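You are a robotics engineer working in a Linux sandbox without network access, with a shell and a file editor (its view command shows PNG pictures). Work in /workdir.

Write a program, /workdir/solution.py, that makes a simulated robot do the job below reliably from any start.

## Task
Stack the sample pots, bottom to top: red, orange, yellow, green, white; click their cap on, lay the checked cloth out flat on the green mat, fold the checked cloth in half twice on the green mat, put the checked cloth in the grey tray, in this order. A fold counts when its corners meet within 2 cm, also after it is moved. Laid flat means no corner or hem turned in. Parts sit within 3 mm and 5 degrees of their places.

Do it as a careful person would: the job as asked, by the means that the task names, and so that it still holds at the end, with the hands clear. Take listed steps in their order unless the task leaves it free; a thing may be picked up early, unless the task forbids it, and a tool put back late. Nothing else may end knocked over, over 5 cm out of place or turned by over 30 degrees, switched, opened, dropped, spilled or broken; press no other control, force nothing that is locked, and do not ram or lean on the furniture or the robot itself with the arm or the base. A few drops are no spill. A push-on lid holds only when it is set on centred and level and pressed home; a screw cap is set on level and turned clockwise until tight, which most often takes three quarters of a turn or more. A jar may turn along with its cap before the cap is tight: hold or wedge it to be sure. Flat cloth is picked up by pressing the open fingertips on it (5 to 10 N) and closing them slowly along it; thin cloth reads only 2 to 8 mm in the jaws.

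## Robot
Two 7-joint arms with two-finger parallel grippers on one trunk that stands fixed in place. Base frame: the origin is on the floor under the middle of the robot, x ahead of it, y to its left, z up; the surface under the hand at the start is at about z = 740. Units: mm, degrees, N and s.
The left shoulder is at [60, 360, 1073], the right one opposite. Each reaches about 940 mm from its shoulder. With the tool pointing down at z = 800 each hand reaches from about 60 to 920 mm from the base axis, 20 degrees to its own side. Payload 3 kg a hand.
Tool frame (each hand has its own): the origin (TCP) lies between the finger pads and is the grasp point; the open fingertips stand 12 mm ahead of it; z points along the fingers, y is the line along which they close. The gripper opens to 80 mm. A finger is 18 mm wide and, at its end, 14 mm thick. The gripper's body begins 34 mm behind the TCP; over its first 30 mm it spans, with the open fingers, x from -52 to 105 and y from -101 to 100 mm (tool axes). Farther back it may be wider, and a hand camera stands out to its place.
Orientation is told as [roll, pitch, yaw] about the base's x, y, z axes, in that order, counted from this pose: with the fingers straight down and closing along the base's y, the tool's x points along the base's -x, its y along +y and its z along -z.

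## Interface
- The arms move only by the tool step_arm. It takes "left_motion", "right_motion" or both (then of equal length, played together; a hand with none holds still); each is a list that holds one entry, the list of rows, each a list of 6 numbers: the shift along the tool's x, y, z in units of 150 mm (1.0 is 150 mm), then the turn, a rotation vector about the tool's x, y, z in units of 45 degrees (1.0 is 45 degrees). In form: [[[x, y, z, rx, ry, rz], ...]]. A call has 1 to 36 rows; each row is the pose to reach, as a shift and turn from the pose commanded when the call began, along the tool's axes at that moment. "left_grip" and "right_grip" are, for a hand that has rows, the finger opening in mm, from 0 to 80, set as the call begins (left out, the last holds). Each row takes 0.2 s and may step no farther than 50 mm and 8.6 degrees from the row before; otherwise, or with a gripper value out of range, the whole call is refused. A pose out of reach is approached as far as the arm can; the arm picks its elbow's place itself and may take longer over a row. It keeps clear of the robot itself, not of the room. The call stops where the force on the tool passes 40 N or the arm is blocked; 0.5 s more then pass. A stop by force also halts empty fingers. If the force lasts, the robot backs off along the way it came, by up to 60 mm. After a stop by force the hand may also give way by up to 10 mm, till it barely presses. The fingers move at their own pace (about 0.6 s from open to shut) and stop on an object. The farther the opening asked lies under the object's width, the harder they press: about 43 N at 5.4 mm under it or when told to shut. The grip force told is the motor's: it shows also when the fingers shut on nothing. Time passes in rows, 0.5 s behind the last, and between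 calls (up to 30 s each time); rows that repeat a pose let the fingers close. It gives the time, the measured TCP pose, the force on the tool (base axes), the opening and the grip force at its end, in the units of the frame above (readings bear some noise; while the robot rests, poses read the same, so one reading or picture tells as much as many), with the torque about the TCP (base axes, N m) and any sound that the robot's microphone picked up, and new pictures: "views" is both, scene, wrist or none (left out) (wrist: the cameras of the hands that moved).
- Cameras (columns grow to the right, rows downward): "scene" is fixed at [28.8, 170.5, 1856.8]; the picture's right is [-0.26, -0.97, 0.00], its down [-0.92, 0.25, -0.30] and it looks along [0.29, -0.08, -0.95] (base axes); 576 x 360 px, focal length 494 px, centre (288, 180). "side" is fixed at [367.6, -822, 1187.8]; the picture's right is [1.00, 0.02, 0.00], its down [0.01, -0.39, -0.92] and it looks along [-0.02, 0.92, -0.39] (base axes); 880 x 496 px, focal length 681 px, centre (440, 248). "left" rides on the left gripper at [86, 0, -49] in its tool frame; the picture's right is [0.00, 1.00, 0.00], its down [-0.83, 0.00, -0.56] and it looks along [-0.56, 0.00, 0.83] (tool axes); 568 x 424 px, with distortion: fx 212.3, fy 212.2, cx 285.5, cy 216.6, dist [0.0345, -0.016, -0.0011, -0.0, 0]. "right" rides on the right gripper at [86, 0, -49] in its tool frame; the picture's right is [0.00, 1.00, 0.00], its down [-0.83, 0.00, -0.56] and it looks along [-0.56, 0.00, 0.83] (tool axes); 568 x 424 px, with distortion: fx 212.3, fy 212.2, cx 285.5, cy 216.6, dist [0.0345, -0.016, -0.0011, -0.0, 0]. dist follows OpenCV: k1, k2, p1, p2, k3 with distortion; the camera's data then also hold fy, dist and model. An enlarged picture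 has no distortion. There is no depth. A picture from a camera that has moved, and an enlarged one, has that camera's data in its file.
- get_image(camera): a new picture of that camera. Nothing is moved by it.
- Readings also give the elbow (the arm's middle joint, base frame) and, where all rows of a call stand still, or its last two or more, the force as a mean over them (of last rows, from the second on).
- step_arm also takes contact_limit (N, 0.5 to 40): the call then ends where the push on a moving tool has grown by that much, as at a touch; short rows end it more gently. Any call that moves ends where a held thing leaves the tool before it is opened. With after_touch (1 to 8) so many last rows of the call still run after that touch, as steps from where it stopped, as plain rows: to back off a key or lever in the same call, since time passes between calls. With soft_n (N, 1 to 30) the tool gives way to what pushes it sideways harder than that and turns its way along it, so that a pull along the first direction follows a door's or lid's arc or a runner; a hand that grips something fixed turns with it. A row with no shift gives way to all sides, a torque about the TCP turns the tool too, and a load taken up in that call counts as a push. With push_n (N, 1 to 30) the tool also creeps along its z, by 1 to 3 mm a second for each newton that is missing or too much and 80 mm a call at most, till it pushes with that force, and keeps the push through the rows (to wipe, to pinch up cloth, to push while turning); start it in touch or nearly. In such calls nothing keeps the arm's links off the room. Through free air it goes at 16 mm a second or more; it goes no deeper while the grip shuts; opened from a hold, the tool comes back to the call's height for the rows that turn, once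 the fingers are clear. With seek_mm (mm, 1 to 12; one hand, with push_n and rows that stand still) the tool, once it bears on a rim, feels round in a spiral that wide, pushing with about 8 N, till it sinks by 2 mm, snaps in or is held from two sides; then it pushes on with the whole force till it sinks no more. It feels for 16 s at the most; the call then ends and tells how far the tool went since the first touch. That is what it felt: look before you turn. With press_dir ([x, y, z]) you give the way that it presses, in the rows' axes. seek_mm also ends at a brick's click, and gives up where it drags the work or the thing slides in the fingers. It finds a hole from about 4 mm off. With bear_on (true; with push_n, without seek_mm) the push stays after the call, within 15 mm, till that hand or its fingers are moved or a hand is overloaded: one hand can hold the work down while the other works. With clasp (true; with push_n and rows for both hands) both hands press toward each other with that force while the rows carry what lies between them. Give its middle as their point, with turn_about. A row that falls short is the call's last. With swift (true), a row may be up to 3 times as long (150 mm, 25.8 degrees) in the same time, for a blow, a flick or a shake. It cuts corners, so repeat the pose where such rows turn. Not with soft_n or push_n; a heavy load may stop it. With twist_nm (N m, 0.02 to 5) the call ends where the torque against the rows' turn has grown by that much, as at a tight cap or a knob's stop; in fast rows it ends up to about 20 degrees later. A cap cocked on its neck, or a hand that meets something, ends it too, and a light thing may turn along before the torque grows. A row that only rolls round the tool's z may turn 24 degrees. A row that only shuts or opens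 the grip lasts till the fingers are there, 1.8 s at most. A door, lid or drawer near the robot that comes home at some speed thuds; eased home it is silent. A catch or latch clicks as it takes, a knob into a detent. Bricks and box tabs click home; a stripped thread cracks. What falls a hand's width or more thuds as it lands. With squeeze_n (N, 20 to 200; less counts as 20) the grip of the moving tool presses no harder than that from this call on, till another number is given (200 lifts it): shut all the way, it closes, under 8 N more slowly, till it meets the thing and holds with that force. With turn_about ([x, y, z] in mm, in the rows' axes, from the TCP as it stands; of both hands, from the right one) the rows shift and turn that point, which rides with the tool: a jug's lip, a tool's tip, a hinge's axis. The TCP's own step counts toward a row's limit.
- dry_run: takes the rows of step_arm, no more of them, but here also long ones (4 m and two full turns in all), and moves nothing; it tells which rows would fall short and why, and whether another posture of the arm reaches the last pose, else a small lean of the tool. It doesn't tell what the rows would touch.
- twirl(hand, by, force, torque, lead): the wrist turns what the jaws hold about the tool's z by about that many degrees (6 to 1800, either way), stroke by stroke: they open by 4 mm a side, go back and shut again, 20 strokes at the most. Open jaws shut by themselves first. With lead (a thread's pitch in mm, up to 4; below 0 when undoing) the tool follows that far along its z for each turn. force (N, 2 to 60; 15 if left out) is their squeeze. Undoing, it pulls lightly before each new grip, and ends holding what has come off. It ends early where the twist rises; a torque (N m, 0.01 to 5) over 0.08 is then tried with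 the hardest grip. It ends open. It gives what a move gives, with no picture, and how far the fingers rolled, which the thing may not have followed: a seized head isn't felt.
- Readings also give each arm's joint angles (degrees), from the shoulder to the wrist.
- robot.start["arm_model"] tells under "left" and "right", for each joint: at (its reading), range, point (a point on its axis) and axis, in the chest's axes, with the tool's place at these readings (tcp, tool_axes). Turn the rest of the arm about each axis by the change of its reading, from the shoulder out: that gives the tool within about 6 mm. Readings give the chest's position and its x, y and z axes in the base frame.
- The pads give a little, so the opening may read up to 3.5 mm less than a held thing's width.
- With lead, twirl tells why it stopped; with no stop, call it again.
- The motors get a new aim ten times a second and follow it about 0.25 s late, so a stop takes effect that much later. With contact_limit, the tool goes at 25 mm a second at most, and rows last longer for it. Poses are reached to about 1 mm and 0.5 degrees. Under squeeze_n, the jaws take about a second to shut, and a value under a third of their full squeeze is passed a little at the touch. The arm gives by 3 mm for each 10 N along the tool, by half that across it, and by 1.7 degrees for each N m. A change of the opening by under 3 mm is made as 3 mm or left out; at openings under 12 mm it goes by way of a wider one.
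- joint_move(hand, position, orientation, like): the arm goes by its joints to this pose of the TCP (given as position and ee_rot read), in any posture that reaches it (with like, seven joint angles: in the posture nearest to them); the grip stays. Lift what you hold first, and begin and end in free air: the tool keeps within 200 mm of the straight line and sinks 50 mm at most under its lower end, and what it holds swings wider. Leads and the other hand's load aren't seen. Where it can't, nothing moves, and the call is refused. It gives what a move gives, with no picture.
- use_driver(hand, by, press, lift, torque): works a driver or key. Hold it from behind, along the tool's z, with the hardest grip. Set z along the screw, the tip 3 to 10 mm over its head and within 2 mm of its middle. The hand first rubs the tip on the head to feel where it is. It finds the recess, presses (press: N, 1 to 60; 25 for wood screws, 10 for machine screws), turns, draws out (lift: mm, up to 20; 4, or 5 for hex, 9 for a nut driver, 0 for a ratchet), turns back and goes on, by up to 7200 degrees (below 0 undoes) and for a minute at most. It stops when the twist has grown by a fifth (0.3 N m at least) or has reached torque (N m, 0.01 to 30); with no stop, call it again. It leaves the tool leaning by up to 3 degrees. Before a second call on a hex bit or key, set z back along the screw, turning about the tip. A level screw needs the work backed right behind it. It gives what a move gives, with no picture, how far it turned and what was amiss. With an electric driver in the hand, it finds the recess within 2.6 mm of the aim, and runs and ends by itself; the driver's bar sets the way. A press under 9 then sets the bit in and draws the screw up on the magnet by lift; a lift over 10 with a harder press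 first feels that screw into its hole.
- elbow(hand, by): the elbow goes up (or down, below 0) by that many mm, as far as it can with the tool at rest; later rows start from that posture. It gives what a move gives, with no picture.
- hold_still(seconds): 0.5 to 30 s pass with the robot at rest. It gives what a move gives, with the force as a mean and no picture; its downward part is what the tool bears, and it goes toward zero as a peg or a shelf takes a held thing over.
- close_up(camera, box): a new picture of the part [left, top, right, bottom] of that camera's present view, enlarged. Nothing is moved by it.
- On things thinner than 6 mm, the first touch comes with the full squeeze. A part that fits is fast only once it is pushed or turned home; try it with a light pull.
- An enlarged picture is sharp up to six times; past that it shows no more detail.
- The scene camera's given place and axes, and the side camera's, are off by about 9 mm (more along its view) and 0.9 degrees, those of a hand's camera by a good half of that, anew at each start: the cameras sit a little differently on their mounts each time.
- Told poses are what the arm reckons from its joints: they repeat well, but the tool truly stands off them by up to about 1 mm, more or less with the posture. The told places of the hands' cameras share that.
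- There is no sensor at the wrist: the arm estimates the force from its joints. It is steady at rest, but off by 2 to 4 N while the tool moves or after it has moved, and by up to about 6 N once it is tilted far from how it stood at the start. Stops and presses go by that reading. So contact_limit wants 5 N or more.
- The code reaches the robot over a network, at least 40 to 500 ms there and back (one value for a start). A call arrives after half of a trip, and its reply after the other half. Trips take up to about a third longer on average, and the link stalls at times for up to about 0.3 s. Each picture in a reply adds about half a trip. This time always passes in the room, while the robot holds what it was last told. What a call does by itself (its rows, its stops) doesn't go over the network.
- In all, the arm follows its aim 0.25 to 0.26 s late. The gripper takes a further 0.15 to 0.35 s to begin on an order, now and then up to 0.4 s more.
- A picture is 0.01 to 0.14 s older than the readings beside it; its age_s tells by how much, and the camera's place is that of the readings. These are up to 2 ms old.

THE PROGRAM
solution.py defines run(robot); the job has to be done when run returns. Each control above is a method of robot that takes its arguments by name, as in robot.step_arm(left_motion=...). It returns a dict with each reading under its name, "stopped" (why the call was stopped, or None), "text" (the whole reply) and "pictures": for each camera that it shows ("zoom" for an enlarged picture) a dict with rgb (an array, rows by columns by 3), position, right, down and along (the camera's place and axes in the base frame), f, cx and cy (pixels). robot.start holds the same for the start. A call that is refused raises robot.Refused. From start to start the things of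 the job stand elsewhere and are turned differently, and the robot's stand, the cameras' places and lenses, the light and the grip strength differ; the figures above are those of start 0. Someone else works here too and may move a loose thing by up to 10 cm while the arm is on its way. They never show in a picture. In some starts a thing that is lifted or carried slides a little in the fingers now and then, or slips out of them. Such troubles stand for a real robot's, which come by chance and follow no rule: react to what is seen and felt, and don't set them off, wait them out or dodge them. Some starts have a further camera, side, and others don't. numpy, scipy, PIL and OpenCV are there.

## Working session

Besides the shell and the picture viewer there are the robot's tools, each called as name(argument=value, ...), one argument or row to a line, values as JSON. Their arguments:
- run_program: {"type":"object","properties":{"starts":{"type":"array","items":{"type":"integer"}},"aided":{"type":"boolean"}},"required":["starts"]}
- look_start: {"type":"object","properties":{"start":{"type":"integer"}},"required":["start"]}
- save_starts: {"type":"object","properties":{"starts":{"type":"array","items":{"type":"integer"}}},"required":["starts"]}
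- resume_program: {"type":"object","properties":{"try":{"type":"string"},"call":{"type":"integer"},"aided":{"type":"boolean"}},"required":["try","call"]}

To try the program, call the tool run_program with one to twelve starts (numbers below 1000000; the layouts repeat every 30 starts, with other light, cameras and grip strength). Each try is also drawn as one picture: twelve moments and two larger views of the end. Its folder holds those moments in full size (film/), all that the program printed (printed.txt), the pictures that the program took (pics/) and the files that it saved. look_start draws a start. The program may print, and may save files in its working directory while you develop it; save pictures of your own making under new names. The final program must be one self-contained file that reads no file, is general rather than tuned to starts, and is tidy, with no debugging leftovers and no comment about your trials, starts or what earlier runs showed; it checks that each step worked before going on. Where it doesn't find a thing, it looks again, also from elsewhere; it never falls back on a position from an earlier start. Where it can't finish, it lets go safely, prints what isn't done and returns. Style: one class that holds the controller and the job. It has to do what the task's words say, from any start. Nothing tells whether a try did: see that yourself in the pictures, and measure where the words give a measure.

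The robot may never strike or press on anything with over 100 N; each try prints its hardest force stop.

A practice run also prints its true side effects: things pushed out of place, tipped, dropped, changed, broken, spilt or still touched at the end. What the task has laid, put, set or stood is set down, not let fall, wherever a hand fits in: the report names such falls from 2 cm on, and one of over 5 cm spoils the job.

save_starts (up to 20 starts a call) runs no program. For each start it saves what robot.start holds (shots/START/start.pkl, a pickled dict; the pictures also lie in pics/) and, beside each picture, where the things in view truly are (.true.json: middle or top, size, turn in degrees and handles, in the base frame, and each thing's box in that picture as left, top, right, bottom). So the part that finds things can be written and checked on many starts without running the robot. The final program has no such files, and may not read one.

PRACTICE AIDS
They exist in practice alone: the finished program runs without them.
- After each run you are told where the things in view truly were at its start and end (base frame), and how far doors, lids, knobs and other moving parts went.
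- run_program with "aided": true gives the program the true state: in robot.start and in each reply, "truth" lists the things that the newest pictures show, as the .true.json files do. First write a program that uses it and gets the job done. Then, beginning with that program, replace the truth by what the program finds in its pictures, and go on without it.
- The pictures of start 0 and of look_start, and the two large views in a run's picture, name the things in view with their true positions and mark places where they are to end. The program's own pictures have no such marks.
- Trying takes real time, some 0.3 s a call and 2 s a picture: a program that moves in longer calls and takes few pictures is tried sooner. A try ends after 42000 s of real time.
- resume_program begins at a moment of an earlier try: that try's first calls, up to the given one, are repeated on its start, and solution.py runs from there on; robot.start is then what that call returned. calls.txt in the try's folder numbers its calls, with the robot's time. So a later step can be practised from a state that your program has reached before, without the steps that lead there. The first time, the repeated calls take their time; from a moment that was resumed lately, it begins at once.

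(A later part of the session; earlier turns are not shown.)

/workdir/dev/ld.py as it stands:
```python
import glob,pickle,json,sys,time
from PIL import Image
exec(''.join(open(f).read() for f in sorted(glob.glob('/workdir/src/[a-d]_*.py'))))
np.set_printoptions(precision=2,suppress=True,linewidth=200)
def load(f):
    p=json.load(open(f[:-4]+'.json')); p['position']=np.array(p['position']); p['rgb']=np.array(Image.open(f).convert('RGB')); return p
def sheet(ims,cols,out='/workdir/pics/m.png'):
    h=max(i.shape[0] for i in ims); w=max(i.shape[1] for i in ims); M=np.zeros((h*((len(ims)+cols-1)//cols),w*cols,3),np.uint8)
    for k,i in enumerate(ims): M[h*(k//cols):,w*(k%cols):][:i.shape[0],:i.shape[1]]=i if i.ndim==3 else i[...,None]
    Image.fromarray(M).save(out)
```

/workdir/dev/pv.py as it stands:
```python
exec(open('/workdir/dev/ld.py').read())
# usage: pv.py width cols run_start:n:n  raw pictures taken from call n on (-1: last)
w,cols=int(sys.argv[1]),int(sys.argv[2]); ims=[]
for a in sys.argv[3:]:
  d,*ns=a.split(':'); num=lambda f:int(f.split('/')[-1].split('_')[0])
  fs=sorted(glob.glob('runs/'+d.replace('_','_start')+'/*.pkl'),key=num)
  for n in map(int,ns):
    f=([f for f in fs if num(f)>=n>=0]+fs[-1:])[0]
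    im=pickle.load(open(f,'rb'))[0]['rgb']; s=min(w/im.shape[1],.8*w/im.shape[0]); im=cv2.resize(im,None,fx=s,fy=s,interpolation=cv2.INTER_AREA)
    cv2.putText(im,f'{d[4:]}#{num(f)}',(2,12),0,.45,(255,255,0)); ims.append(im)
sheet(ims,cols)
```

View /workdir/pics/m.png

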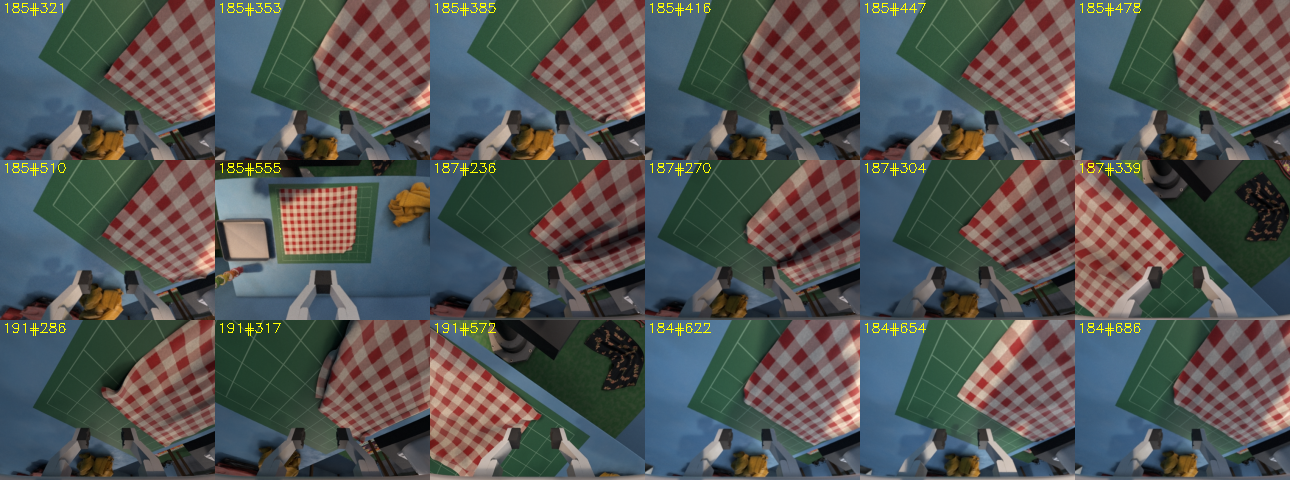

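```bash
cd /workdir && python3 dev/pv.py 215 6 113_185:319:351:383:414:445:476 113_187:201:234:268:302 113_191:284:315:568 113_184:556:588:620:652:684; awk '/^#234 /,/^#268 /' runs/113_start187/log.txt | grep -v gather | cut -c1-170
```

```text
#234 469.2 let_go<spread r[ 477.9  -85.3 1050.2] [ 0.1  0.1 -0.3] F1.5 o39.8 g0 j3=36 
DO lay
#235 474.8 hover<straddle l[580.3 557.4 849.9] [  1.4   0.  141.3] F-0.3 o37.1 g0 j3=-13 r[595.4 170.5 849.2] [ 1.4  0.4 45.9] F1.6 o37.1 g0 j3=33 
edge left 1.5
edge right 3.0
#251 503.5 carry<stretch l[ 420.2  511.  1179.6] [ 0.  15.  48.1] F-0.7 o2.0 g4 j3=-4 r[ 419.5  172.4 1178.7] [ -0.2   0.  129.9] F1.4 o3.1 g6 j3=63 
#252 505.6 stretch<lay_by_hem l[ 420.3  526.3 1179.3] [ 0.1 15.1 48.1] F-0.1 o2.0 g4 j3=-5 r[ 418.9  158.2 1179.7] [ -0.2   0.  130. ] F2.0 o3.1 g6 j3=65 
span 368.102662310394
#253 507.5 carry<fling l[ 405.4  521.6 1136.7] [ 0.1 15.1 48.1] F1.4 o2.0 g4 j3=-6 r[ 403.9  162.1 1136.2] [ -0.2   0.  129.9] F1.2 o3.1 g6 j3=65 
#254 510.7 carry<fling l[424.6 521.3 789.9] [ 0.1 15.  48. ] F-0.7 o2.0 g4 j3=-5 r[424.  162.3 789. ] [  0.    0.3 129.9] F1.3 o3.1 g6 j3=45 
#255 512.4 carry<fling l[349.6 522.  772.6] [ 0.  14.9 48. ] F-0.3 o2.0 g4 j3=-6 r[350.1 161.6 771.1] [ -0.1   0.4 129.8] F2.1 o3.1 g6 j3=44 
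#256 514.0 carry<unroll l[321.5 522.8 757.1] [ 0.   2.2 45.1] F0.5 o2.0 g5 j3=3 r[322.9 158.  756. ] [ -0.2  -0.1 134.8] F0.4 o3.1 g6 j3=43 
#257 515.5 unroll<lay_by_hem l[321.6 522.9 757. ] [ 0.   2.3 45.2] F0.2 o15.2 g0 j3=3 r[323.3 158.  756.2] [ -0.2  -0.1 134.8] F1.2 o14.8 g0 j3=43 
#258 518.8 unroll<lay_by_hem l[298.1 547.1 756.8] [ 0.   2.3 45.2] F0.8 o15.2 g0 j3=3 r[299.5 133.8 755.6] [ -0.2  -0.1 134.8] F1.8 o14.8 g0 j3=44 
#259 520.0 unroll<lay_by_hem l[298.2 547.5 769. ] [ 0.   2.3 45.1] F-0.4 o15.2 g0 j3=-1 r[299.6 133.8 768.1] [ -0.2  -0.1 134.7] F0.3 o14.8 g0 j3=45 
#260 521.5 let_go<unroll l[298.1 547.5 768.9] [ 0.   2.3 45.1] F-0.3 o40.2 g0 j3=-1 r[299.4 134.  768.1] [ -0.2  -0.1 135.2] F0.2 o40.2 g0 j3=45 
#261 523.7 let_go<unroll l[297.5 547.6 880.6] [ 0.4  6.2 45.2] F-1.0 o40.2 g0 j3=-17 r[300.4 134.3 879.6] [ -0.2  -0.1 135.3] F1.0 o40.2 g0 j3=60 
#262 529.0 park<lay_by_hem r[ 477.8  -84.8 1049.6] [ 0.1 -0.3 -0.1] F0.4 o40.2 g0 j3=65 
#263 531.3 untwist<park r[ 477.5  -83.8 1049.4] [ 0.  -0.3 -0.1] F2.5 o40.2 g0 j3=26 
#264 535.2 overview<tend_cloth l[ 560.4  395.  1129.3] [ 0.  24.2  0. ] F0.1 o40.2 g0 j3=-0 
cloth 0.926 [430 416 308 340] 0.977 [18, 17, 13] [[613, 126, 741], [292, 143, 749], [304, 545, 743], [600, 533, 741]] 0.89 top768 d[296, 321, 402, 407, 497, 520]
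#267 538.0 let_go<spread r[ 477.8  -84.1 1049.6] [ 0.  -0.3 -0.1] F0.8 o40.2 g0 j3=26 
#268 539.1 let_go<spread r[ 477.8  -84.1 1049.6] [ 0.  -0.3 -0.1] F0.9 o40.2 g0 j3=26 
```

View /workdir/pics/m.png

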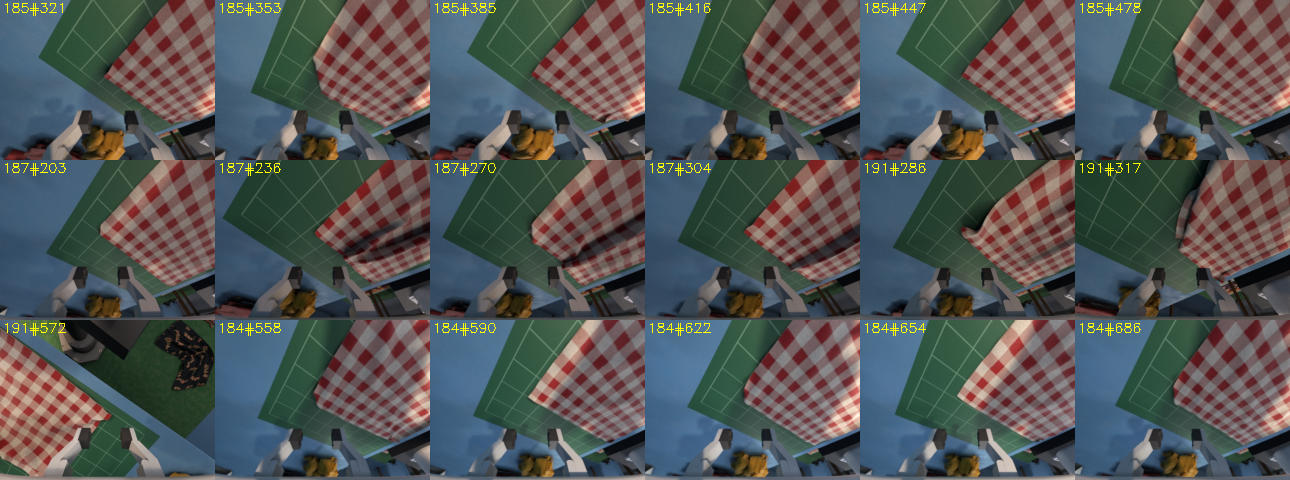

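```bash
cd /workdir; wc -l src/*.py; cat src/a_head.py src/d_cloth.py src/e_core.py
```

```text
  116 src/a_head.py
  175 src/b_cam.py
   62 src/c_pots.py
  166 src/d_cloth.py
  138 src/e_core.py
  147 src/f_pots.py
  314 src/g_spread.py
  216 src/h_fold.py
    4 src/z_run.py
 1338 total
"""Stacks and caps the sample pots, then spreads the checked cloth, folds it twice and puts it in the tray.

Everything is found with the hand cameras, whose mounts are first calibrated on the grid of the mat.
Lengths are in mm, angles in degrees, and places in the base frame.
"""
from contextlib import suppress
from itertools import permutations

import cv2
import numpy as np
from scipy import ndimage, optimize
from scipy.spatial import cKDTree
from scipy.spatial.transform import Rotation

HANDS = ("left", "right")
SIDE = {"left": 1, "right": -1}
X, Y, Z = np.eye(3)
SHOULDER = {hand: 60 * X + 360 * SIDE[hand] * Y for hand in HANDS}
WRIST = 207.0           # how far the wrist is behind the TCP
SWIFT = 148.0           # the length of a row in a fling
FINGER_LINE = 0.24      # the fingers hide what lies lower than this in a hand picture (tangent of the angle)

TABLE, TABLE_EDGE = 740.0, 235.0
MAT = np.array([440.0, 570.0])
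MAT_GRID = 50.0
TRAY = np.array([229.0, 259.0])
TRAY_RIM, TRAY_FLOOR = 30.0, 4.0

# The parts of the stack from the bottom up, with their looks as looks_of tells them.
PARTS = {"red": (1.0, 0.0, 0), "orange": (0.45, -0.5, 0), "yellow": (0.1, -0.75, 0), "green": (-0.15, -0.75, 0),
         "white": (0.08, -0.1, 0), "cap": (0.0, 0.0, 1)}
POT_RADIUS, POT_HEIGHT, CAP_HEIGHT, NESTING = 26.0, 40.0, 17.0, 6.0

LONG, SHORT, CHECK_PERIOD = 412.0, 352.0, 40.0
# The least and the greatest length and width that the cloth shows when it is roughly spread, and after each good fold.
SPREAD = (388, 328), (436, 376)
FOLDED = ((398, 338), (428, 368)), ((202, 342), (222, 370)), ((200, 170), (225, 195))
BITE = 30.0             # how much of a corner the jaws take
TWO_LAYERS = 3.1        # the widest opening of jaws that hold a ridge of single cloth
WIDEST = np.hypot(LONG, SHORT) - 2 * BITE
GAP = 8.0               # how far outside an edge the outer finger comes down for a pinch
PAT = 4.5               # the height at which the fingertips flatten cloth without bearing on the mat
# How the hands take the cloth: the yaw that each prefers, counted from the straight way out of its shoulder, and its pitch.
CASTING = {"left": (69, 25), "right": (-69, 15)}
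LAYING = {"left": (69, 0), "right": (40, 0)}
# The way of a hand that casts hanging cloth out behind it: along the mat and above it, in lengths of the cloth.
CAST = ((0.59, 0.93), (0.41, 0.92), (0.22, 0.92), (0.04, 0.92), (0.22, 0.83), (1.0, 0.02))
STEPS = 300             # how often the cloth is looked at and handled before the job is given up


class Setback(Exception):
    """A step did not work, but may be tried again."""


class GiveUp(Exception):
    """The job cannot be finished."""


# Geometry

def at(point, height):
    return np.array([point[0], point[1], height], float)


def unit(vector):
    return vector / np.linalg.norm(vector)


def apart(first, second):
    """The distance between points, seen from above."""
    return np.linalg.norm((first - second)[..., :2], axis=-1)


def heading(angle):
    return np.cos(np.radians(angle)) * X + np.sin(np.radians(angle)) * Y


def bearing(vector):
    return np.degrees(np.arctan2(vector[1], vector[0]))


def nearest_turn(angle, wanted, period):
    return wanted + (angle - wanted + period / 2) % period - period / 2


def turn(rotation_vector):
    return Rotation.from_rotvec(rotation_vector, degrees=True).as_matrix()


def turn_between(first, second):
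    return Rotation.from_matrix(first.T @ second).as_rotvec(degrees=True)


def tool(yaw=0.0, pitch=0.0, roll=0.0):
    """The tool's axes; a positive pitch leans the hand so that its camera rises."""
    return Rotation.from_euler("xyz", [roll, pitch, yaw], degrees=True).as_matrix() @ np.diag([-1.0, 1.0, -1.0])


def pointed(axes, towards, angle):
    """These axes, leaned so that the fingers point a little towards a level direction."""
    return turn(np.cross(-Z, towards) * angle) @ axes


def jaws_along(hand, point, direction, hold):
    """The axes within a hand's range at which its jaws close best along a level direction, and how far they are off."""
    straight, (preferred, pitch) = bearing(point - SHOULDER[hand]), hold[hand]
    yaw = nearest_turn(bearing(direction) + 90, straight + preferred, 180)
    skew = np.clip(yaw, straight - 120, straight + 120) - yaw
    return tool(yaw + skew, max(pitch, np.interp(apart(point, SHOULDER[hand]), [265, 315], [15, 0]))), skew


def tcp_over(point, axes):
    """Where the TCP is when the lowest edges of the fingertips are at this point."""
    return point - 12 * axes[:, 2] + 9 * axes[:, 0] * np.clip(10 * axes[2, 0], -1, 1)


# The cloth, as the points of the table that it covers, one to the square mm

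def cloth_coloured(rgb):
    red, blue = tints(rgb)
    return (red > -0.06) & (blue > -0.6)


def find_cloth(picture, mat):
    """The largest patch of cloth colour that has red checks all over, or None."""
    grid = level_grid(mat + 2 * Z, (330, 400))
    rgb, seen = colours_at(picture, grid)
    coloured = cloth_coloured(rgb) & seen
    checked = cv2.dilate((coloured & (tints(rgb)[0] > 0.6)).astype(np.uint8), disc(30))
    patches = ndimage.label(cv2.morphologyEx(checked * coloured, cv2.MORPH_OPEN, disc(2)))[0]
    sizes = np.bincount(patches.ravel(), minlength=2)[1:]
    return grid[ndimage.binary_fill_holes(patches == 1 + sizes.argmax())] if sizes.max() > 8000 else None


def dyed_part(picture, cloth):
    """The cloth without its white checks, which can't be told from a grey ground."""
    grid = level_grid(np.round(cloth.mean(0)), (260, 260))
    red = tints(colours_at(picture, grid)[0], 1.5)[0]
    within = cKDTree(cloth).query(grid, distance_upper_bound=1)[0] < 1
    dyed = within & (red > np.percentile(red[within], [25, 65]).mean())
    return grid[cv2.morphologyEx(dyed.astype(np.uint8), cv2.MORPH_OPEN, disc(4)) > 0]


def tip_of(cloth, direction):
    """The tip of the cloth that points farthest in this direction, and the way from it into the cloth."""
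    tip = cloth[np.argmax(cloth @ direction)]
    return tip, unit(cloth[np.linalg.norm(cloth - tip, axis=1) < 40].mean(0) - tip)


def clean_corners(picture, cloth):
    """The cloth's tips as (point, inward, score); a corner that lies open, with checks square to its hems, scores 1."""
    steps = np.arange(3, 59, 2.0)
    along, across = np.meshgrid(steps, steps)
    waves = [wave(2 * np.pi * way.ravel() / CHECK_PERIOD) for way in (along, across) for wave in (np.sin, np.cos)]
    checks = np.linalg.qr(np.transpose(waves - np.mean(waves, axis=1, keepdims=True)))[0]
    found = []
    for direction in range(0, 360, 15):
        tip, inward = tip_of(cloth, heading(direction))
        quarters = np.sum(np.linalg.norm(cloth - tip, axis=1) < 50) / (np.pi / 4 * 50 ** 2)
        for angle in bearing(inward) + np.arange(-8, 9, 4):
            square = tip + along[..., None] * heading(angle - 45) + across[..., None] * heading(angle + 45)
            red = tints(colours_at(picture, square)[0])[0].ravel()
            fit = np.sum((red @ checks) ** 2) / (red.var() * len(red) + 1e-6)
            found.append((tip, heading(angle), fit - 0.5 * abs(quarters - 1.08)))
    found.sort(key=lambda corner: -corner[2])
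    return [corner for index, corner in enumerate(found)
            if all(np.linalg.norm(corner[0] - other[0]) > 30 for other in found[:index])]


def hem_line(cloth, outward):
    """The straight line along the cloth's outermost stretches on this side, as a normal and its product with them."""
    along = np.cross(Z, outward)
    slots = np.round(cloth @ along / 10).astype(int)
    labels = np.unique(slots)
    labels = labels[len(labels) // 10:len(labels) - len(labels) // 10]
    places, reaches = 10.0 * labels, ndimage.maximum(cloth @ outward, slots - slots.min(), labels - slots.min())
    weights = np.ones(len(places))
    for _ in range(6):
        slope, offset = np.polyfit(places, reaches, 1, w=weights)
        weights = 1 / (1 + np.maximum(slope * places + offset - reaches, 0))
    return (outward - slope * along)[:2], offset


def corners_of(cloth):
    """Where the sides of cloth that lies about square to the table meet, by the signs of x and y from its middle."""
    angle = nearest_turn(cv2.minAreaRect(cloth[:, :2].astype(np.float32))[2], 0, 90)
    ends = {x: hem_line(cloth, x * heading(angle)) for x in (1, -1)}
    sides = {y: hem_line(cloth, y * heading(angle + 90)) for y in (1, -1)}
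    return {(x, y): at(np.linalg.lstsq(*zip(ends[x], sides[y]), rcond=None)[0], TABLE) for x in ends for y in sides}


def lie_of(cloth):
    """The middle of the cloth's outline, and its turn."""
    corners = corners_of(cloth)
    return np.mean([*corners.values()], axis=0), bearing(sum(y * corner for (_, y), corner in corners.items())) - 90


def sides_of(cloth):
    """The lengths of the far and the left side, and those of the near and the right side."""
    corners = corners_of(cloth)
    return np.array([[apart(corners[s, 1], corners[s, -1]), apart(corners[1, s], corners[-1, s])] for s in (1, -1)])


def measures(cloth, least, most, filled=0.955):
    """Whether the cloth fills an outline that lies across the table and has sides within these limits."""
    sides = sides_of(cloth)
    return ((least < sides) & (sides < most)).all() and len(cloth) > filled * sides.mean(0).prod()


def dents_of(cloth):
    """Where a corner or hem falls short of the cloth's straight outline, as (depth, point, outward), deepest first."""
    corners = corners_of(cloth)
    rim = [(corner, unit(x * X + y * Y)) for (x, y), corner in corners.items()]
    for sign in (1, -1):
        rim += [(point, sign * X) for point in np.linspace(corners[sign, -1], corners[sign, 1], 28)[2:-2]]
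        rim += [(point, sign * Y) for point in np.linspace(corners[-1, sign], corners[1, sign], 24)[2:-2]]
    depths = cKDTree(cloth[:, :2]).query([point[:2] for point, _ in rim])[0]
    dents = []
    for index in np.argsort(-depths):
        if all(apart(rim[index][0], point) > 45 for _, point, _ in dents):
            dents.append((depths[index], *rim[index]))
    return dents


def lies_flat(cloth, slack):
    return measures(cloth, *FOLDED[0]) and len(cloth) > 0.975 * LONG * SHORT and dents_of(cloth)[0][0] < slack


def corner_frame(cloth, x, y):
    """The corner with these signs, and the ways from it along its two sides."""
    corners = corners_of(cloth)
    return corners[x, y], np.array([unit(corners[-x, y] - corners[x, y]), unit(corners[x, -y] - corners[x, y])])


def check_phases(picture, corner, sides, start=25, periods=2):
    """Where the red stripes lie along the two sides that run from a corner, as the angles of complex numbers."""
    steps = start + np.arange(periods * CHECK_PERIOD)
    red = tints(colours_at(picture, corner + steps[:, None, None] * sides[0] + steps[:, None] * sides[1])[0])[0]
    return np.array([red.mean(1), red.mean(0)]) @ np.exp(2j * np.pi * steps / CHECK_PERIOD)


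def stripe_phase(picture, middle, along):
    """Where the red stripes lie round this point along a level direction, as the angle of a complex number."""
    steps = np.arange(CHECK_PERIOD) - CHECK_PERIOD / 2
    patch = middle + steps[:, None, None] * along + np.arange(-4, 5)[:, None] * np.cross(Z, along)
    return tints(colours_at(picture, patch)[0])[0].mean(1) @ np.exp(2j * np.pi * steps / CHECK_PERIOD)


def check_shift(phases, reference, about=0):
    """How far the checks are shifted along both sides, taking the shift that is nearest to what is expected."""
    return nearest_turn(np.angle(phases / reference) * CHECK_PERIOD / (2 * np.pi), about, CHECK_PERIOD)


def shortfall(picture, corner, sides, reference):
    """How far the top layer's corner lies from this one, told by the phases that its checks had on the flat cloth."""
    rough = check_shift(check_phases(picture, corner, sides), reference, 12)
    return np.linalg.norm(rough + check_shift(check_phases(picture, corner + rough @ sides, sides, 8, 1), reference))


def lies_across(cloth):
    """Whether the cloth reaches as far across the table, and as far along it, as if its long hems ran across."""
    depth, width = np.ptp(cloth @ turn(lie_of(cloth)[1] * Z), axis=0)[:2]
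    return SHORT - 40 < depth < SHORT + 28 < width < LONG + 40


def far_tips(cloth):
    """The (point, inward) far corners of cloth that lies about square to the table, for both hands."""
    ways = {hand: heading(lie_of(cloth)[1] + 45 * SIDE[hand]) for hand in HANDS}
    return {hand: (cloth[cloth @ way > (cloth @ way).max() - 5].mean(0), -way) for hand, way in ways.items()}


def far_long_hem(corners):
    """The (point, inward) corners of a long hem that lies open on the cloth's far side, for both hands, or None."""
    for left, right in permutations([corner for corner in corners if corner[2] > 0.45], 2):
        hem = left[0] - right[0]
        square = bearing(hem) + 90
        skews = nearest_turn(np.array([bearing(left[1]) - 45, bearing(right[1]) + 45]) - square, 0, 360)
        if SHORT + 20 < np.linalg.norm(hem) < LONG + 15 and abs(square - 180) < 25 and np.abs(skews).max() < 32:
            return {"left": left[:2], "right": right[:2]}
    return None


class Job:
    """The controller of both arms and the job that it does."""

    def __init__(self, robot):
        self.robot = robot
        self.state = robot.start
        self.aim = {hand: self.pose(hand) for hand in HANDS}
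        self.mount = {hand: np.zeros(6) for hand in HANDS}
        self.mat = self.tray = self.view = None
        self.heard = ""
        self.stack = []
        self.corners = []
        self.misses = []
        self.phases = {}
        self.flings = self.lays = self.smoothings = self.span = self.folds = 0

    # Moving

    def pose(self, hand):
        roll, pitch, yaw = self.state[hand + "_ee_rot"]
        return np.array(self.state[hand + "_position"], float), tool(yaw, pitch, roll)

    def place(self, hand):
        return self.pose(hand)[0]

    def opening(self, hand):
        return self.state[hand + "_opening"]

    def rows_through(self, ways, step):
        """Evenly spaced poses that take each hand through its waypoints, all hands in step."""
        rows = {hand: [self.aim[hand]] for hand in ways}
        for goals in zip(*ways.values()):
            legs = {hand: (*rows[hand][-1], point - rows[hand][-1][0], turn_between(rows[hand][-1][1], axes))
                    for hand, (point, axes) in zip(ways, goals)}
            count = max(max(np.linalg.norm(shift) / step, np.linalg.norm(spin) / (24 if step == SWIFT else 8))
                        for _, _, shift, spin in legs.values())
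            shares = np.linspace(0, 1, max(1, int(np.ceil(count))) + 1)[1:]
            for hand, (point, axes, shift, spin) in legs.items():
                rows[hand] += [(point + share * shift, axes @ turn(share * spin)) for share in shares]
        return {hand: poses[1:] for hand, poses in rows.items()}

    def move(self, ways, step=40.0, grip=None, rest=0, pressing=False, **options):
        """Takes hands to a (point, axes) pose or through a list of them; returns why it stopped early, or None."""
        ways = {hand: way if isinstance(way, list) else [way] for hand, way in ways.items()}
        rows = self.rows_through({hand: way + way[-1:] * rest for hand, way in ways.items()}, step)
        if grip is not None:
            options.update({hand + "_grip": float(grip) for hand in ways})
        for first in range(0, len(next(iter(rows.values()))), 36):
            for hand in ways:
                origin, frame = self.aim[hand]
                part = rows[hand][first:first + 36]
                options[hand + "_motion"] = [[[*map(float, (point - origin) @ frame / 150),
                                               *map(float, turn_between(frame, axes) / 45)] for point, axes in part]]
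                self.aim[hand] = part[-1]
            self.state = self.robot.step_arm(swift=step == SWIFT, **options)
            self.heard += self.state["text"].partition("heard")[2]
            for hand in ways:
                (point, axes), (aimed_point, aimed_axes) = self.pose(hand), self.aim[hand]
                astray = np.linalg.norm(point - aimed_point) > 2 or np.linalg.norm(turn_between(axes, aimed_axes)) > 1
                if self.state["stopped"] or (astray and not pressing):
                    self.aim[hand] = point, axes
            if self.state["stopped"] or "out of reach" in self.state["text"]:
                break
        return self.state["stopped"]

    def travel(self, ways, **options):
        """A move that nothing should stop."""
        stopped = self.move(ways, **options)
        if stopped:
            raise Setback(stopped)

    def shifted(self, hand, shift):
        return self.aim[hand][0] + shift, self.aim[hand][1]

    def raised(self, hand, height):
        """The pose to which a hand rises; close to its shoulder it has to lean out to do so."""
        point, axes = self.shifted(hand, Z * max(0.0, height - self.aim[hand][0][2]))
        cramped = np.clip(325 - apart(point - WRIST * axes[:, 2], SHOULDER[hand]), 0, 80)
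        return point, pointed(axes, unit(at(SHOULDER[hand] - point, 0)), np.degrees(cramped / WRIST))

    def set_grip(self, hands, opening, **options):
        return self.move({hand: self.aim[hand] for hand in hands}, grip=opening, **options)

    def untwist(self, hand):
        """Brings the elbow back up if the arm has swung it aside to reach a place near its shoulder."""
        if abs(self.state[hand + "_joint angles"][2]) > 45:
            like = [bearing(self.place(hand) - SHOULDER[hand]), 0, 0, 120, 0, 60, 0]
            try:
                self.state = self.robot.joint_move(hand=hand, position=self.state[hand + "_position"],
                                                   orientation=self.state[hand + "_ee_rot"], like=[*map(float, like)])
            except self.robot.Refused:
                return
            self.aim[hand] = self.pose(hand)

    # Looking

    def picture(self, hand, box=None):
        reply = self.robot.close_up(camera=hand, box=box) if box else self.robot.get_image(camera=hand)
        return remounted(next(iter(reply["pictures"].values())), self.mount[hand])

    def get_bearings(self):
        """Finds the mat and calibrates both hand cameras on its grid."""
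        aside = at((500, -330), 1080), tool()
        for y in (300, 450, 150):
            self.travel({"left": (at((580, y), 1130), tool(0, 24)), "right": aside}, grip=80)
            overview = self.picture("left")
            self.mat = find_mat(overview)
            if self.mat is not None:
                break
        else:
            raise GiveUp("the green mat was not found")
        stations = {"left": [(120, 0, 260, tool(0, 30)), (80, 60, 160, tool(70)), (80, 0, 160, tool()),
                             (80, -30, 160, tool(-90))],
                    "right": [(-20, -220, 240, tool(40, 25)), (-50, -200, 160, tool(120)),
                              (-20, -200, 160, tool(-30))]}
        for shift in (0 * X, 30 * X + 20 * Z):
            views = []
            for hand, poses in stations.items():
                for *offset, axes in poses:
                    self.travel({hand: (self.mat + offset + shift, axes)})
                    views.append((hand, self.picture(hand)))
                self.park(hand)
            mounts, misfit = fit_mounts(views, self.mat)
            if misfit < 0.8:
                self.mount = mounts
                refined = find_mat(remounted(overview, mounts["left"]))
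                self.mat = self.mat if refined is None else refined
                return
        raise GiveUp("the hand cameras could not be calibrated")

    def berth(self, hand):
        return self.mat + ([0, 250, 310] if hand == "left" else [-20, -480, 310]), tool()

    def park(self, *hands):
        for hand in hands:
            self.travel({hand: [self.raised(hand, 880), self.berth(hand)]})
            self.untwist(hand)
```

```bash
cd /workdir; cat src/g_spread.py
```

```text
    # Handling the cloth

    def see_cloth(self, hand, middle):
        """The cloth round this middle, or None; the close view that it is found in is kept."""
        self.view = self.picture(hand)
        cloth = find_cloth(self.view, middle)
        if cloth is None:
            return None
        pixels = project(self.view, cloth[::20])[0]
        box = np.clip([pixels.min(0) - 12, pixels.max(0) + 12], 0, self.view["rgb"].shape[1::-1])
        self.view = self.picture(hand, [int(edge) for edge in box.ravel()])
        return find_cloth(self.view, middle)

    def overview(self):
        """The cloth on the mat, or None."""
        for station in ([62, 0, 390], [120, -150, 390]):
            self.travel({"left": [self.raised("left", 880), (self.mat + station, tool(0, 24))]})
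            self.untwist("left")
            cloth = self.see_cloth("left", self.mat)
            if cloth is not None:
                self.corners = clean_corners(self.view, cloth)
                return cloth
        return None

    def edge_shift(self, hand, edge, inward):
        """The way from where the cloth's edge is expected to where it is seen, along the line that runs inward."""
        line = at(edge, TABLE + 3) + np.arange(30, -40, -0.5)[:, None] * inward
        rgb = colours_at(self.picture(hand), line[:, None] + np.arange(-6, 7)[:, None] * np.cross(inward, Z))[0]
        bare = cloth_coloured(rgb).mean(1) < 0.5
        if bare[0] or not bare.any():
            raise Setback("the cloth's edge is not where it was")
        return at(line[bare.argmax()] - edge, 0)

    def holds_cloth(self, hand):
        return 0.6 < self.opening(hand) < 25 and self.state[hand + "_gripper_force"] > 2

    def hover(self, poses, **options):
        """Brings hands over these poses, clear of the cloth."""
        self.travel({hand: [self.raised(hand, 850), (at(point, 850), axes)] for hand, (point, axes) in poses.items()},
                    **options)
        for hand, (point, axes) in poses.items():
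            if apart(self.place(hand), point) > 6 or np.linalg.norm(turn_between(self.pose(hand)[1], axes)) > 6:
                raise Setback(f"the {hand} hand does not reach the cloth")

    def press(self, poses, depth):
        """Lowers the fingertips on to what lies under these poses, and then that much deeper."""
        self.travel({hand: (point + 14 * Z, axes) for hand, (point, axes) in poses.items()}, step=25)
        pressed = {}
        for hand, (point, axes) in poses.items():
            self.move({hand: (point - 7 * Z, axes)}, step=1.5, contact_limit=5, pressing=True)
            pressed[hand] = at(point, self.place(hand)[2] - depth * max(1, apart(point, SHOULDER[hand]) / 570)), axes
        self.move(pressed, step=1.5, pressing=True)
        return pressed

    def gather(self, poses, width, creep=0.0):
        """Presses the open fingertips on the cloth and closes them slowly, easing off if they catch on the mat.

        The poses are (point, axes, inward); for each mm that the jaws close, the hands creep that far inward.
        """
        pressed, relief = self.press({hand: pose[:2] for hand, pose in poses.items()}, 3), 0
        for opening in [*np.linspace(width, 13, int(width / 5) - 1)[1:], 0]:
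            ways = {hand: (point + (width - max(opening, 6)) * creep * poses[hand][2] + relief * Z, axes)
                    for hand, (point, axes) in pressed.items()}
            if "limit" in (self.move(ways, grip=opening, pressing=True) or ""):
                relief += 3
        for _ in range(3):
            if any(self.state[hand + "_gripper_force"] < 14 for hand in ways):
                self.set_grip(ways, 0, squeeze_n=20, pressing=True)

    def straddle(self, edges, hold, bite, roll):
        """Hovers over (point, inward) edges; returns the poses with one finger on the mat and one a bite inside."""
        poses = {}
        for hand, (edge, inward) in edges.items():
            axes, skew = jaws_along(hand, edge, inward, hold)
            across = turn(skew * Z) @ inward
            axes = pointed(axes, across, roll)
            inner = at(edge, TABLE) + bite * unit(inward + across)
            if outside(inner - across * (bite + GAP + 14), *self.tray) < 10:
                raise Setback("there is no room for a finger beside the tray")
            poses[hand] = tcp_over(inner - across * (bite + GAP) / 2, axes), axes, across
        self.hover({hand: pose[:2] for hand, pose in poses.items()}, grip=bite + GAP, squeeze_n=200)
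        return {hand: (point + self.edge_shift(hand, *edges[hand]), *rest) for hand, (point, *rest) in poses.items()}

    def pinch(self, edges, hold, bite=BITE, roll=1.5, creep=0.5):
        """Pinches up the cloth at (point, inward) edges."""
        for bite in bite + np.array([0, 4, 8]):
            self.gather(self.straddle(edges, hold, bite, roll), bite + GAP, creep)
            edges = {hand: edge for hand, edge in edges.items() if not self.holds_cloth(hand)}
            if not edges:
                return
        raise Setback("the cloth could not be pinched up")

    def carry(self, ways, **options):
        """A move of hands that hold the cloth."""
        self.travel(ways, grip=0, **options)
        if not all(self.holds_cloth(hand) for hand in ways):
            raise Setback("the cloth slipped out of a hand")

    def let_go(self, *hands):
        self.set_grip(hands, 40)
        self.move({hand: self.raised(hand, 880) for hand in hands}, grip=40)

    def unroll(self, goals, flap):
        """Sets the held flaps of this length down and strokes them out to their (point, outward) goals."""
        axes = {hand: jaws_along(hand, *goal, LAYING)[0] for hand, goal in goals.items()}

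        def through(*stations):
            return {hand: [(tcp_over(point + (along - flap) * outward + height * Z, axes[hand]), axes[hand])
                           for along, height in stations] for hand, (point, outward) in goals.items()}

        self.carry(through((0, 5)), step=12)
        self.set_grip(goals, 15)
        self.move(through((10, 5), (16, 9), (flap + 7, 9), (flap + 7, PAT)), step=5, grip=15, rest=2)
        self.move(through((flap + 7, 17)))
        self.let_go(*goals)

    def put_down(self):
        """Trails whatever a hand still holds down on to the mat, and lets go."""
        holding = [hand for hand in HANDS if self.holds_cloth(hand) and self.place(hand)[2] > TABLE + 25]
        if holding:
            for hand in HANDS:
                if hand not in holding:
                    self.let_go(hand)
                    self.move({hand: self.berth(hand)})
            axes = {hand: tool() for hand in HANDS}
            ways = self.abreast(260 if len(holding) > 1 else 180, axes, [(390, 300, 0), (560, 45, 0)])
            for _ in range(3):
                if not self.move({hand: [self.raised(hand, 950), *ways[hand]] for hand in holding}, step=30):
                    break
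            self.misses += map(self.place, holding)
        self.let_go(*HANDS)

    def smooth(self, point, outward, height):
        """Strokes a corner or hem outward with the shut fingertips, and pats down the crease that a pinch has left."""
        out = point - SHOULDER["left"]
        axes = tool(nearest_turn(bearing(outward), bearing(out), 90), np.interp(apart(out, 0 * X), [320, 420], [20, 0]))
        start, end = (tcp_over(point - reach * outward, axes) for reach in (60, 16))
        self.hover({"left": (start, axes)}, grip=0)
        self.travel({"left": (start + 16 * Z, axes)}, step=25)
        self.travel({"left": [(spot, axes) for spot in (start + height * Z, end + height * Z, end + PAT * Z)]}, step=6, rest=2)
        self.travel({"left": self.raised("left", 850)})

    def slide(self, start, axes, end, end_axes):
        """Bears lightly on the cloth with the left hand's fingertips, and takes it along over the mat."""
        poses = {"left": (tcp_over(start, axes), axes)}
        self.hover(poses, grip=76)
        height = self.press(poses, 0.7)["left"][0][2]
        self.travel({"left": (at(tcp_over(end, end_axes), height), end_axes)}, step=10, pressing=True)

    def drag(self, cloth, goal):
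        """Slides the cloth until it lies square, with its middle at the goal."""
        middle, angle = lie_of(cloth)
        spin, ahead = turn(-angle * Z), 0.2 * sides_of(cloth).min() * unit(goal - middle)
        self.slide(middle + ahead, spin.T @ tool(0, 8), goal + spin @ ahead, tool(0, 8))

    # Spreading the cloth

    @property
    def lane(self):
        """The y of the line along the mat that suits the reach of both arms and leaves room beside the tray."""
        return np.clip(270, max(self.mat[1] - 62, self.tray[0][1] + TRAY[1] / 2 + LONG / 2 + 52), self.mat[1] + 50)

    def best_corner(self, hand, holder=None):
        """The best of the corners last seen, if possible the one at a long hem's length from the hand that holds on."""
        def rated(corner):
            point, inward, score = corner
            axes, skew = jaws_along(hand, point, inward, CASTING)
            wrist, reach = point - WRIST * axes[:, 2], apart(point, SHOULDER[hand])
            excesses = [0, 310 - reach, (420 - reach) / 7, apart(wrist, SHOULDER[hand]) - 770, abs(skew) / 3,
                        outside(point, self.mat + 30 * X, 0, MAT + [100, -20])]
            if holder:
                excesses.append(240 - apart(point, self.place(holder)))
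            if holder == "left":
                arm = self.place("left") - SHOULDER["left"]
                excesses.append(170 + (wrist - SHOULDER["left"]) @ unit(np.cross(Z, arm)))
            return point, inward, score - max(excesses) / 60 - 0.3 * sum(apart(point, miss) < 40 for miss in self.misses)

        def worth(corner):
            point, inward, score = corner
            if not holder:
                return score + point @ heading(110) / 1000
            off_hem = abs(nearest_turn(bearing(self.place(holder) - point) - bearing(inward), 0, 360)) - 45
            return min(score, 0.55 + score / 10) - abs(apart(point, self.place(holder)) - LONG + 30) / 800 - abs(off_hem) / 150

        return max(map(rated, self.corners), key=worth)

    def pinch_corner(self, hand, corner):
        self.misses.append(corner[0])
        self.pinch({hand: corner[:2]}, CASTING, creep=0)
        self.misses = []

    def cast(self, yaw, length):
        """Lifts the cloth, which hangs down this far from the left hand, and casts it out over the mat."""
        tip, way = self.mat + [-105, -235, 0], heading(53)
        start, *swing = [(tip + length * (along * way + height * Z) + 50 * Z, tool(yaw)) for along, height in CAST]
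        self.park("right")
        self.carry({"left": [self.raised("left", 900), (at(start[0], 1295), start[1]), start]}, rest=4)
        self.carry({"left": swing}, step=SWIFT, rest=1)

    def take_second_corner(self):
        """Casts the cloth from the corner in the left hand until another lies open for the right hand."""
        length = np.hypot(LONG, SHORT)
        for yaw, enough in ((20, 0.62), (80, 0.55), (-30, 0.45), (50, 0.0)):
            self.cast(yaw, length)
            self.travel({"right": (self.mat + [20, -230, 290], tool(0, 15))})
            cloth = self.see_cloth("right", self.mat)
            if cloth is None:
                length = SHORT
                continue
            self.corners = clean_corners(self.view, cloth)
            corner = self.best_corner("right", "left")
            if corner[2] > enough:
                return self.pinch_corner("right", corner)
            if length < SHORT - 20:
                break
            length = np.clip(apart(cloth, self.place("left")).max() + 40, SHORT - 50, np.hypot(LONG, SHORT))
        self.misses = [self.place("left")]
        self.let_go("left")
        raise Setback("no second corner came to lie open")

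    def abreast(self, span, axes, stations):
        """Ways for both hands, this far apart across the mat, through (x, height, lean of the fingers) stations."""
        return {hand: [(np.array([x, self.lane + SIDE[hand] * span / 2, TABLE + height]), pointed(axes[hand], X, lean))
                       for x, height, lean in stations] for hand in HANDS}

    def stretch(self, widest, axes):
        """Lifts the cloth that both hands hold and draws it taut; returns how far apart they then are."""
        span = np.clip(apart(*map(self.place, HANDS)), 290, min(widest, 460)) - 20
        self.carry(self.abreast(span, axes, [(540, 210, 0), (420, 440, 0)]), step=35)
        self.move(self.abreast(widest, axes, [(420, 440, 0)]), step=3, contact_limit=6)
        return apart(*map(self.place, HANDS))

    def fling(self, span, axes, hang, hem):
        """Flings the cloth away from the robot, and draws it back over the mat to near the x of the hem."""
        top = hang + 45
        start, *swing, end = [(hem + along, height, lean) for along, height, lean in (
            (100, top, 0), (190, top, 7), (280, top, 14), (370, top, 20), (280, top - 50, 15), (120, 50, 0), (45, 32, 0))]
        self.carry(self.abreast(span, axes, [start]), rest=3)
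        self.carry(self.abreast(span, axes, swing), step=SWIFT, rest=1)
        self.carry(self.abreast(span, axes, [end]), step=20)

    def change_corners(self):
        """Gives the free left hand a corner, so that if possible a long hem is between the hands."""
        corner = self.best_corner("left", "right")
        if self.span > WIDEST - 10 and apart(corner[0], self.place("right")) < SHORT - 15:
            dropped = min(self.corners, key=lambda other: apart(other[0], self.misses[0]))
            self.let_go("right")
            self.pinch({"left": dropped[:2], "right": corner[:2]}, CASTING, creep=0)
        else:
            self.pinch_corner("left", corner)

    def fling_by_corners(self):
        """Flings the cloth open from two corners; the right hand keeps its hold."""
        if self.holds_cloth("right") and self.flings < 4:
            self.change_corners()
        else:
            self.let_go("right")
            self.park("right")
            self.pinch_corner("left", self.best_corner("left"))
            self.take_second_corner()
            self.flings = 0
        axes = {"left": tool(90, 15), "right": pointed(tool(), Y, 15)}
        self.span = self.stretch(WIDEST, axes)
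        hang = np.interp(self.span, [SHORT - 10, SHORT + 10, LONG + 10, LONG + 50], [LONG, SHORT, SHORT, 290])
        self.fling(self.span - 25, axes, hang, 290)
        self.misses = [self.place("left")]
        self.let_go("left")
        self.flings += 2 if LONG - 8 < self.span < WIDEST - 3 else 1

    def lay_by_hem(self, corners, hem=305):
        """Takes the far corners, flings the cloth out so that it turns over, and lays them down on the near side."""
        self.pinch(corners, LAYING)
        axes = {"left": tool(48, 15), "right": tool(130)}
        span = self.stretch(LONG - 2 ** 0.5 * BITE, axes)
        self.fling(span - 8, axes, SHORT, hem)
        reach = span / 2 + (BITE - 3) / 2 ** 0.5
        self.unroll({hand: (at((hem, self.lane + side * reach), TABLE), unit(side * Y - X)) for hand, side in SIDE.items()},
                    BITE - 3)
        self.park("right")
        self.smoothings = 0

    def spread(self, cloth):
        """Does the next thing that this cloth needs to come to lie flat."""
        corners, share = far_long_hem(self.corners), len(cloth) / (LONG * SHORT)
        if measures(cloth, *SPREAD) and not self.holds_cloth("right"):
            dents = [dent for dent in dents_of(cloth)[:4] if dent[0] >= 7.5]
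            if self.smoothings < 2 and dents and dents[0][0] < 30:
                self.smoothings += 1
                for _, point, outward in dents:
                    self.smooth(point, outward, 9 - 2 * self.smoothings)
                return
            corners, self.lays = far_tips(cloth), 0
        elif corners is None and share > 0.72 and lies_across(cloth):
            corners = far_tips(cloth)
        if corners is None or share < 0.6 or self.lays == 4:
            self.lays = 0
            return self.fling_by_corners()
        self.lays += 1
        self.let_go("right")
        tip = corners["right"][0]
        if outside(tip, *self.tray) < 36 or apart(tip, SHOULDER["right"]) > 795:
            self.park("right")
            self.drag(cloth, lie_of(cloth)[0] + at((635, self.lane - LONG / 2 + 10), tip[2]) - tip)
        else:
            self.lay_by_hem(corners)

    def shake_out(self, cloth):
        """Lifts badly folded cloth by its top layer alone, near a free corner, so that it falls open."""
        corner, sides = corner_frame(cloth, 1 if self.folds == 1 else -1, 1)
        self.folds = 0
        self.take_crease({"left": (tcp_over(corner + 70 * sides.sum(0), tool()), tool())}, 50)
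        self.cast(20, LONG)
        self.let_go("left")
```

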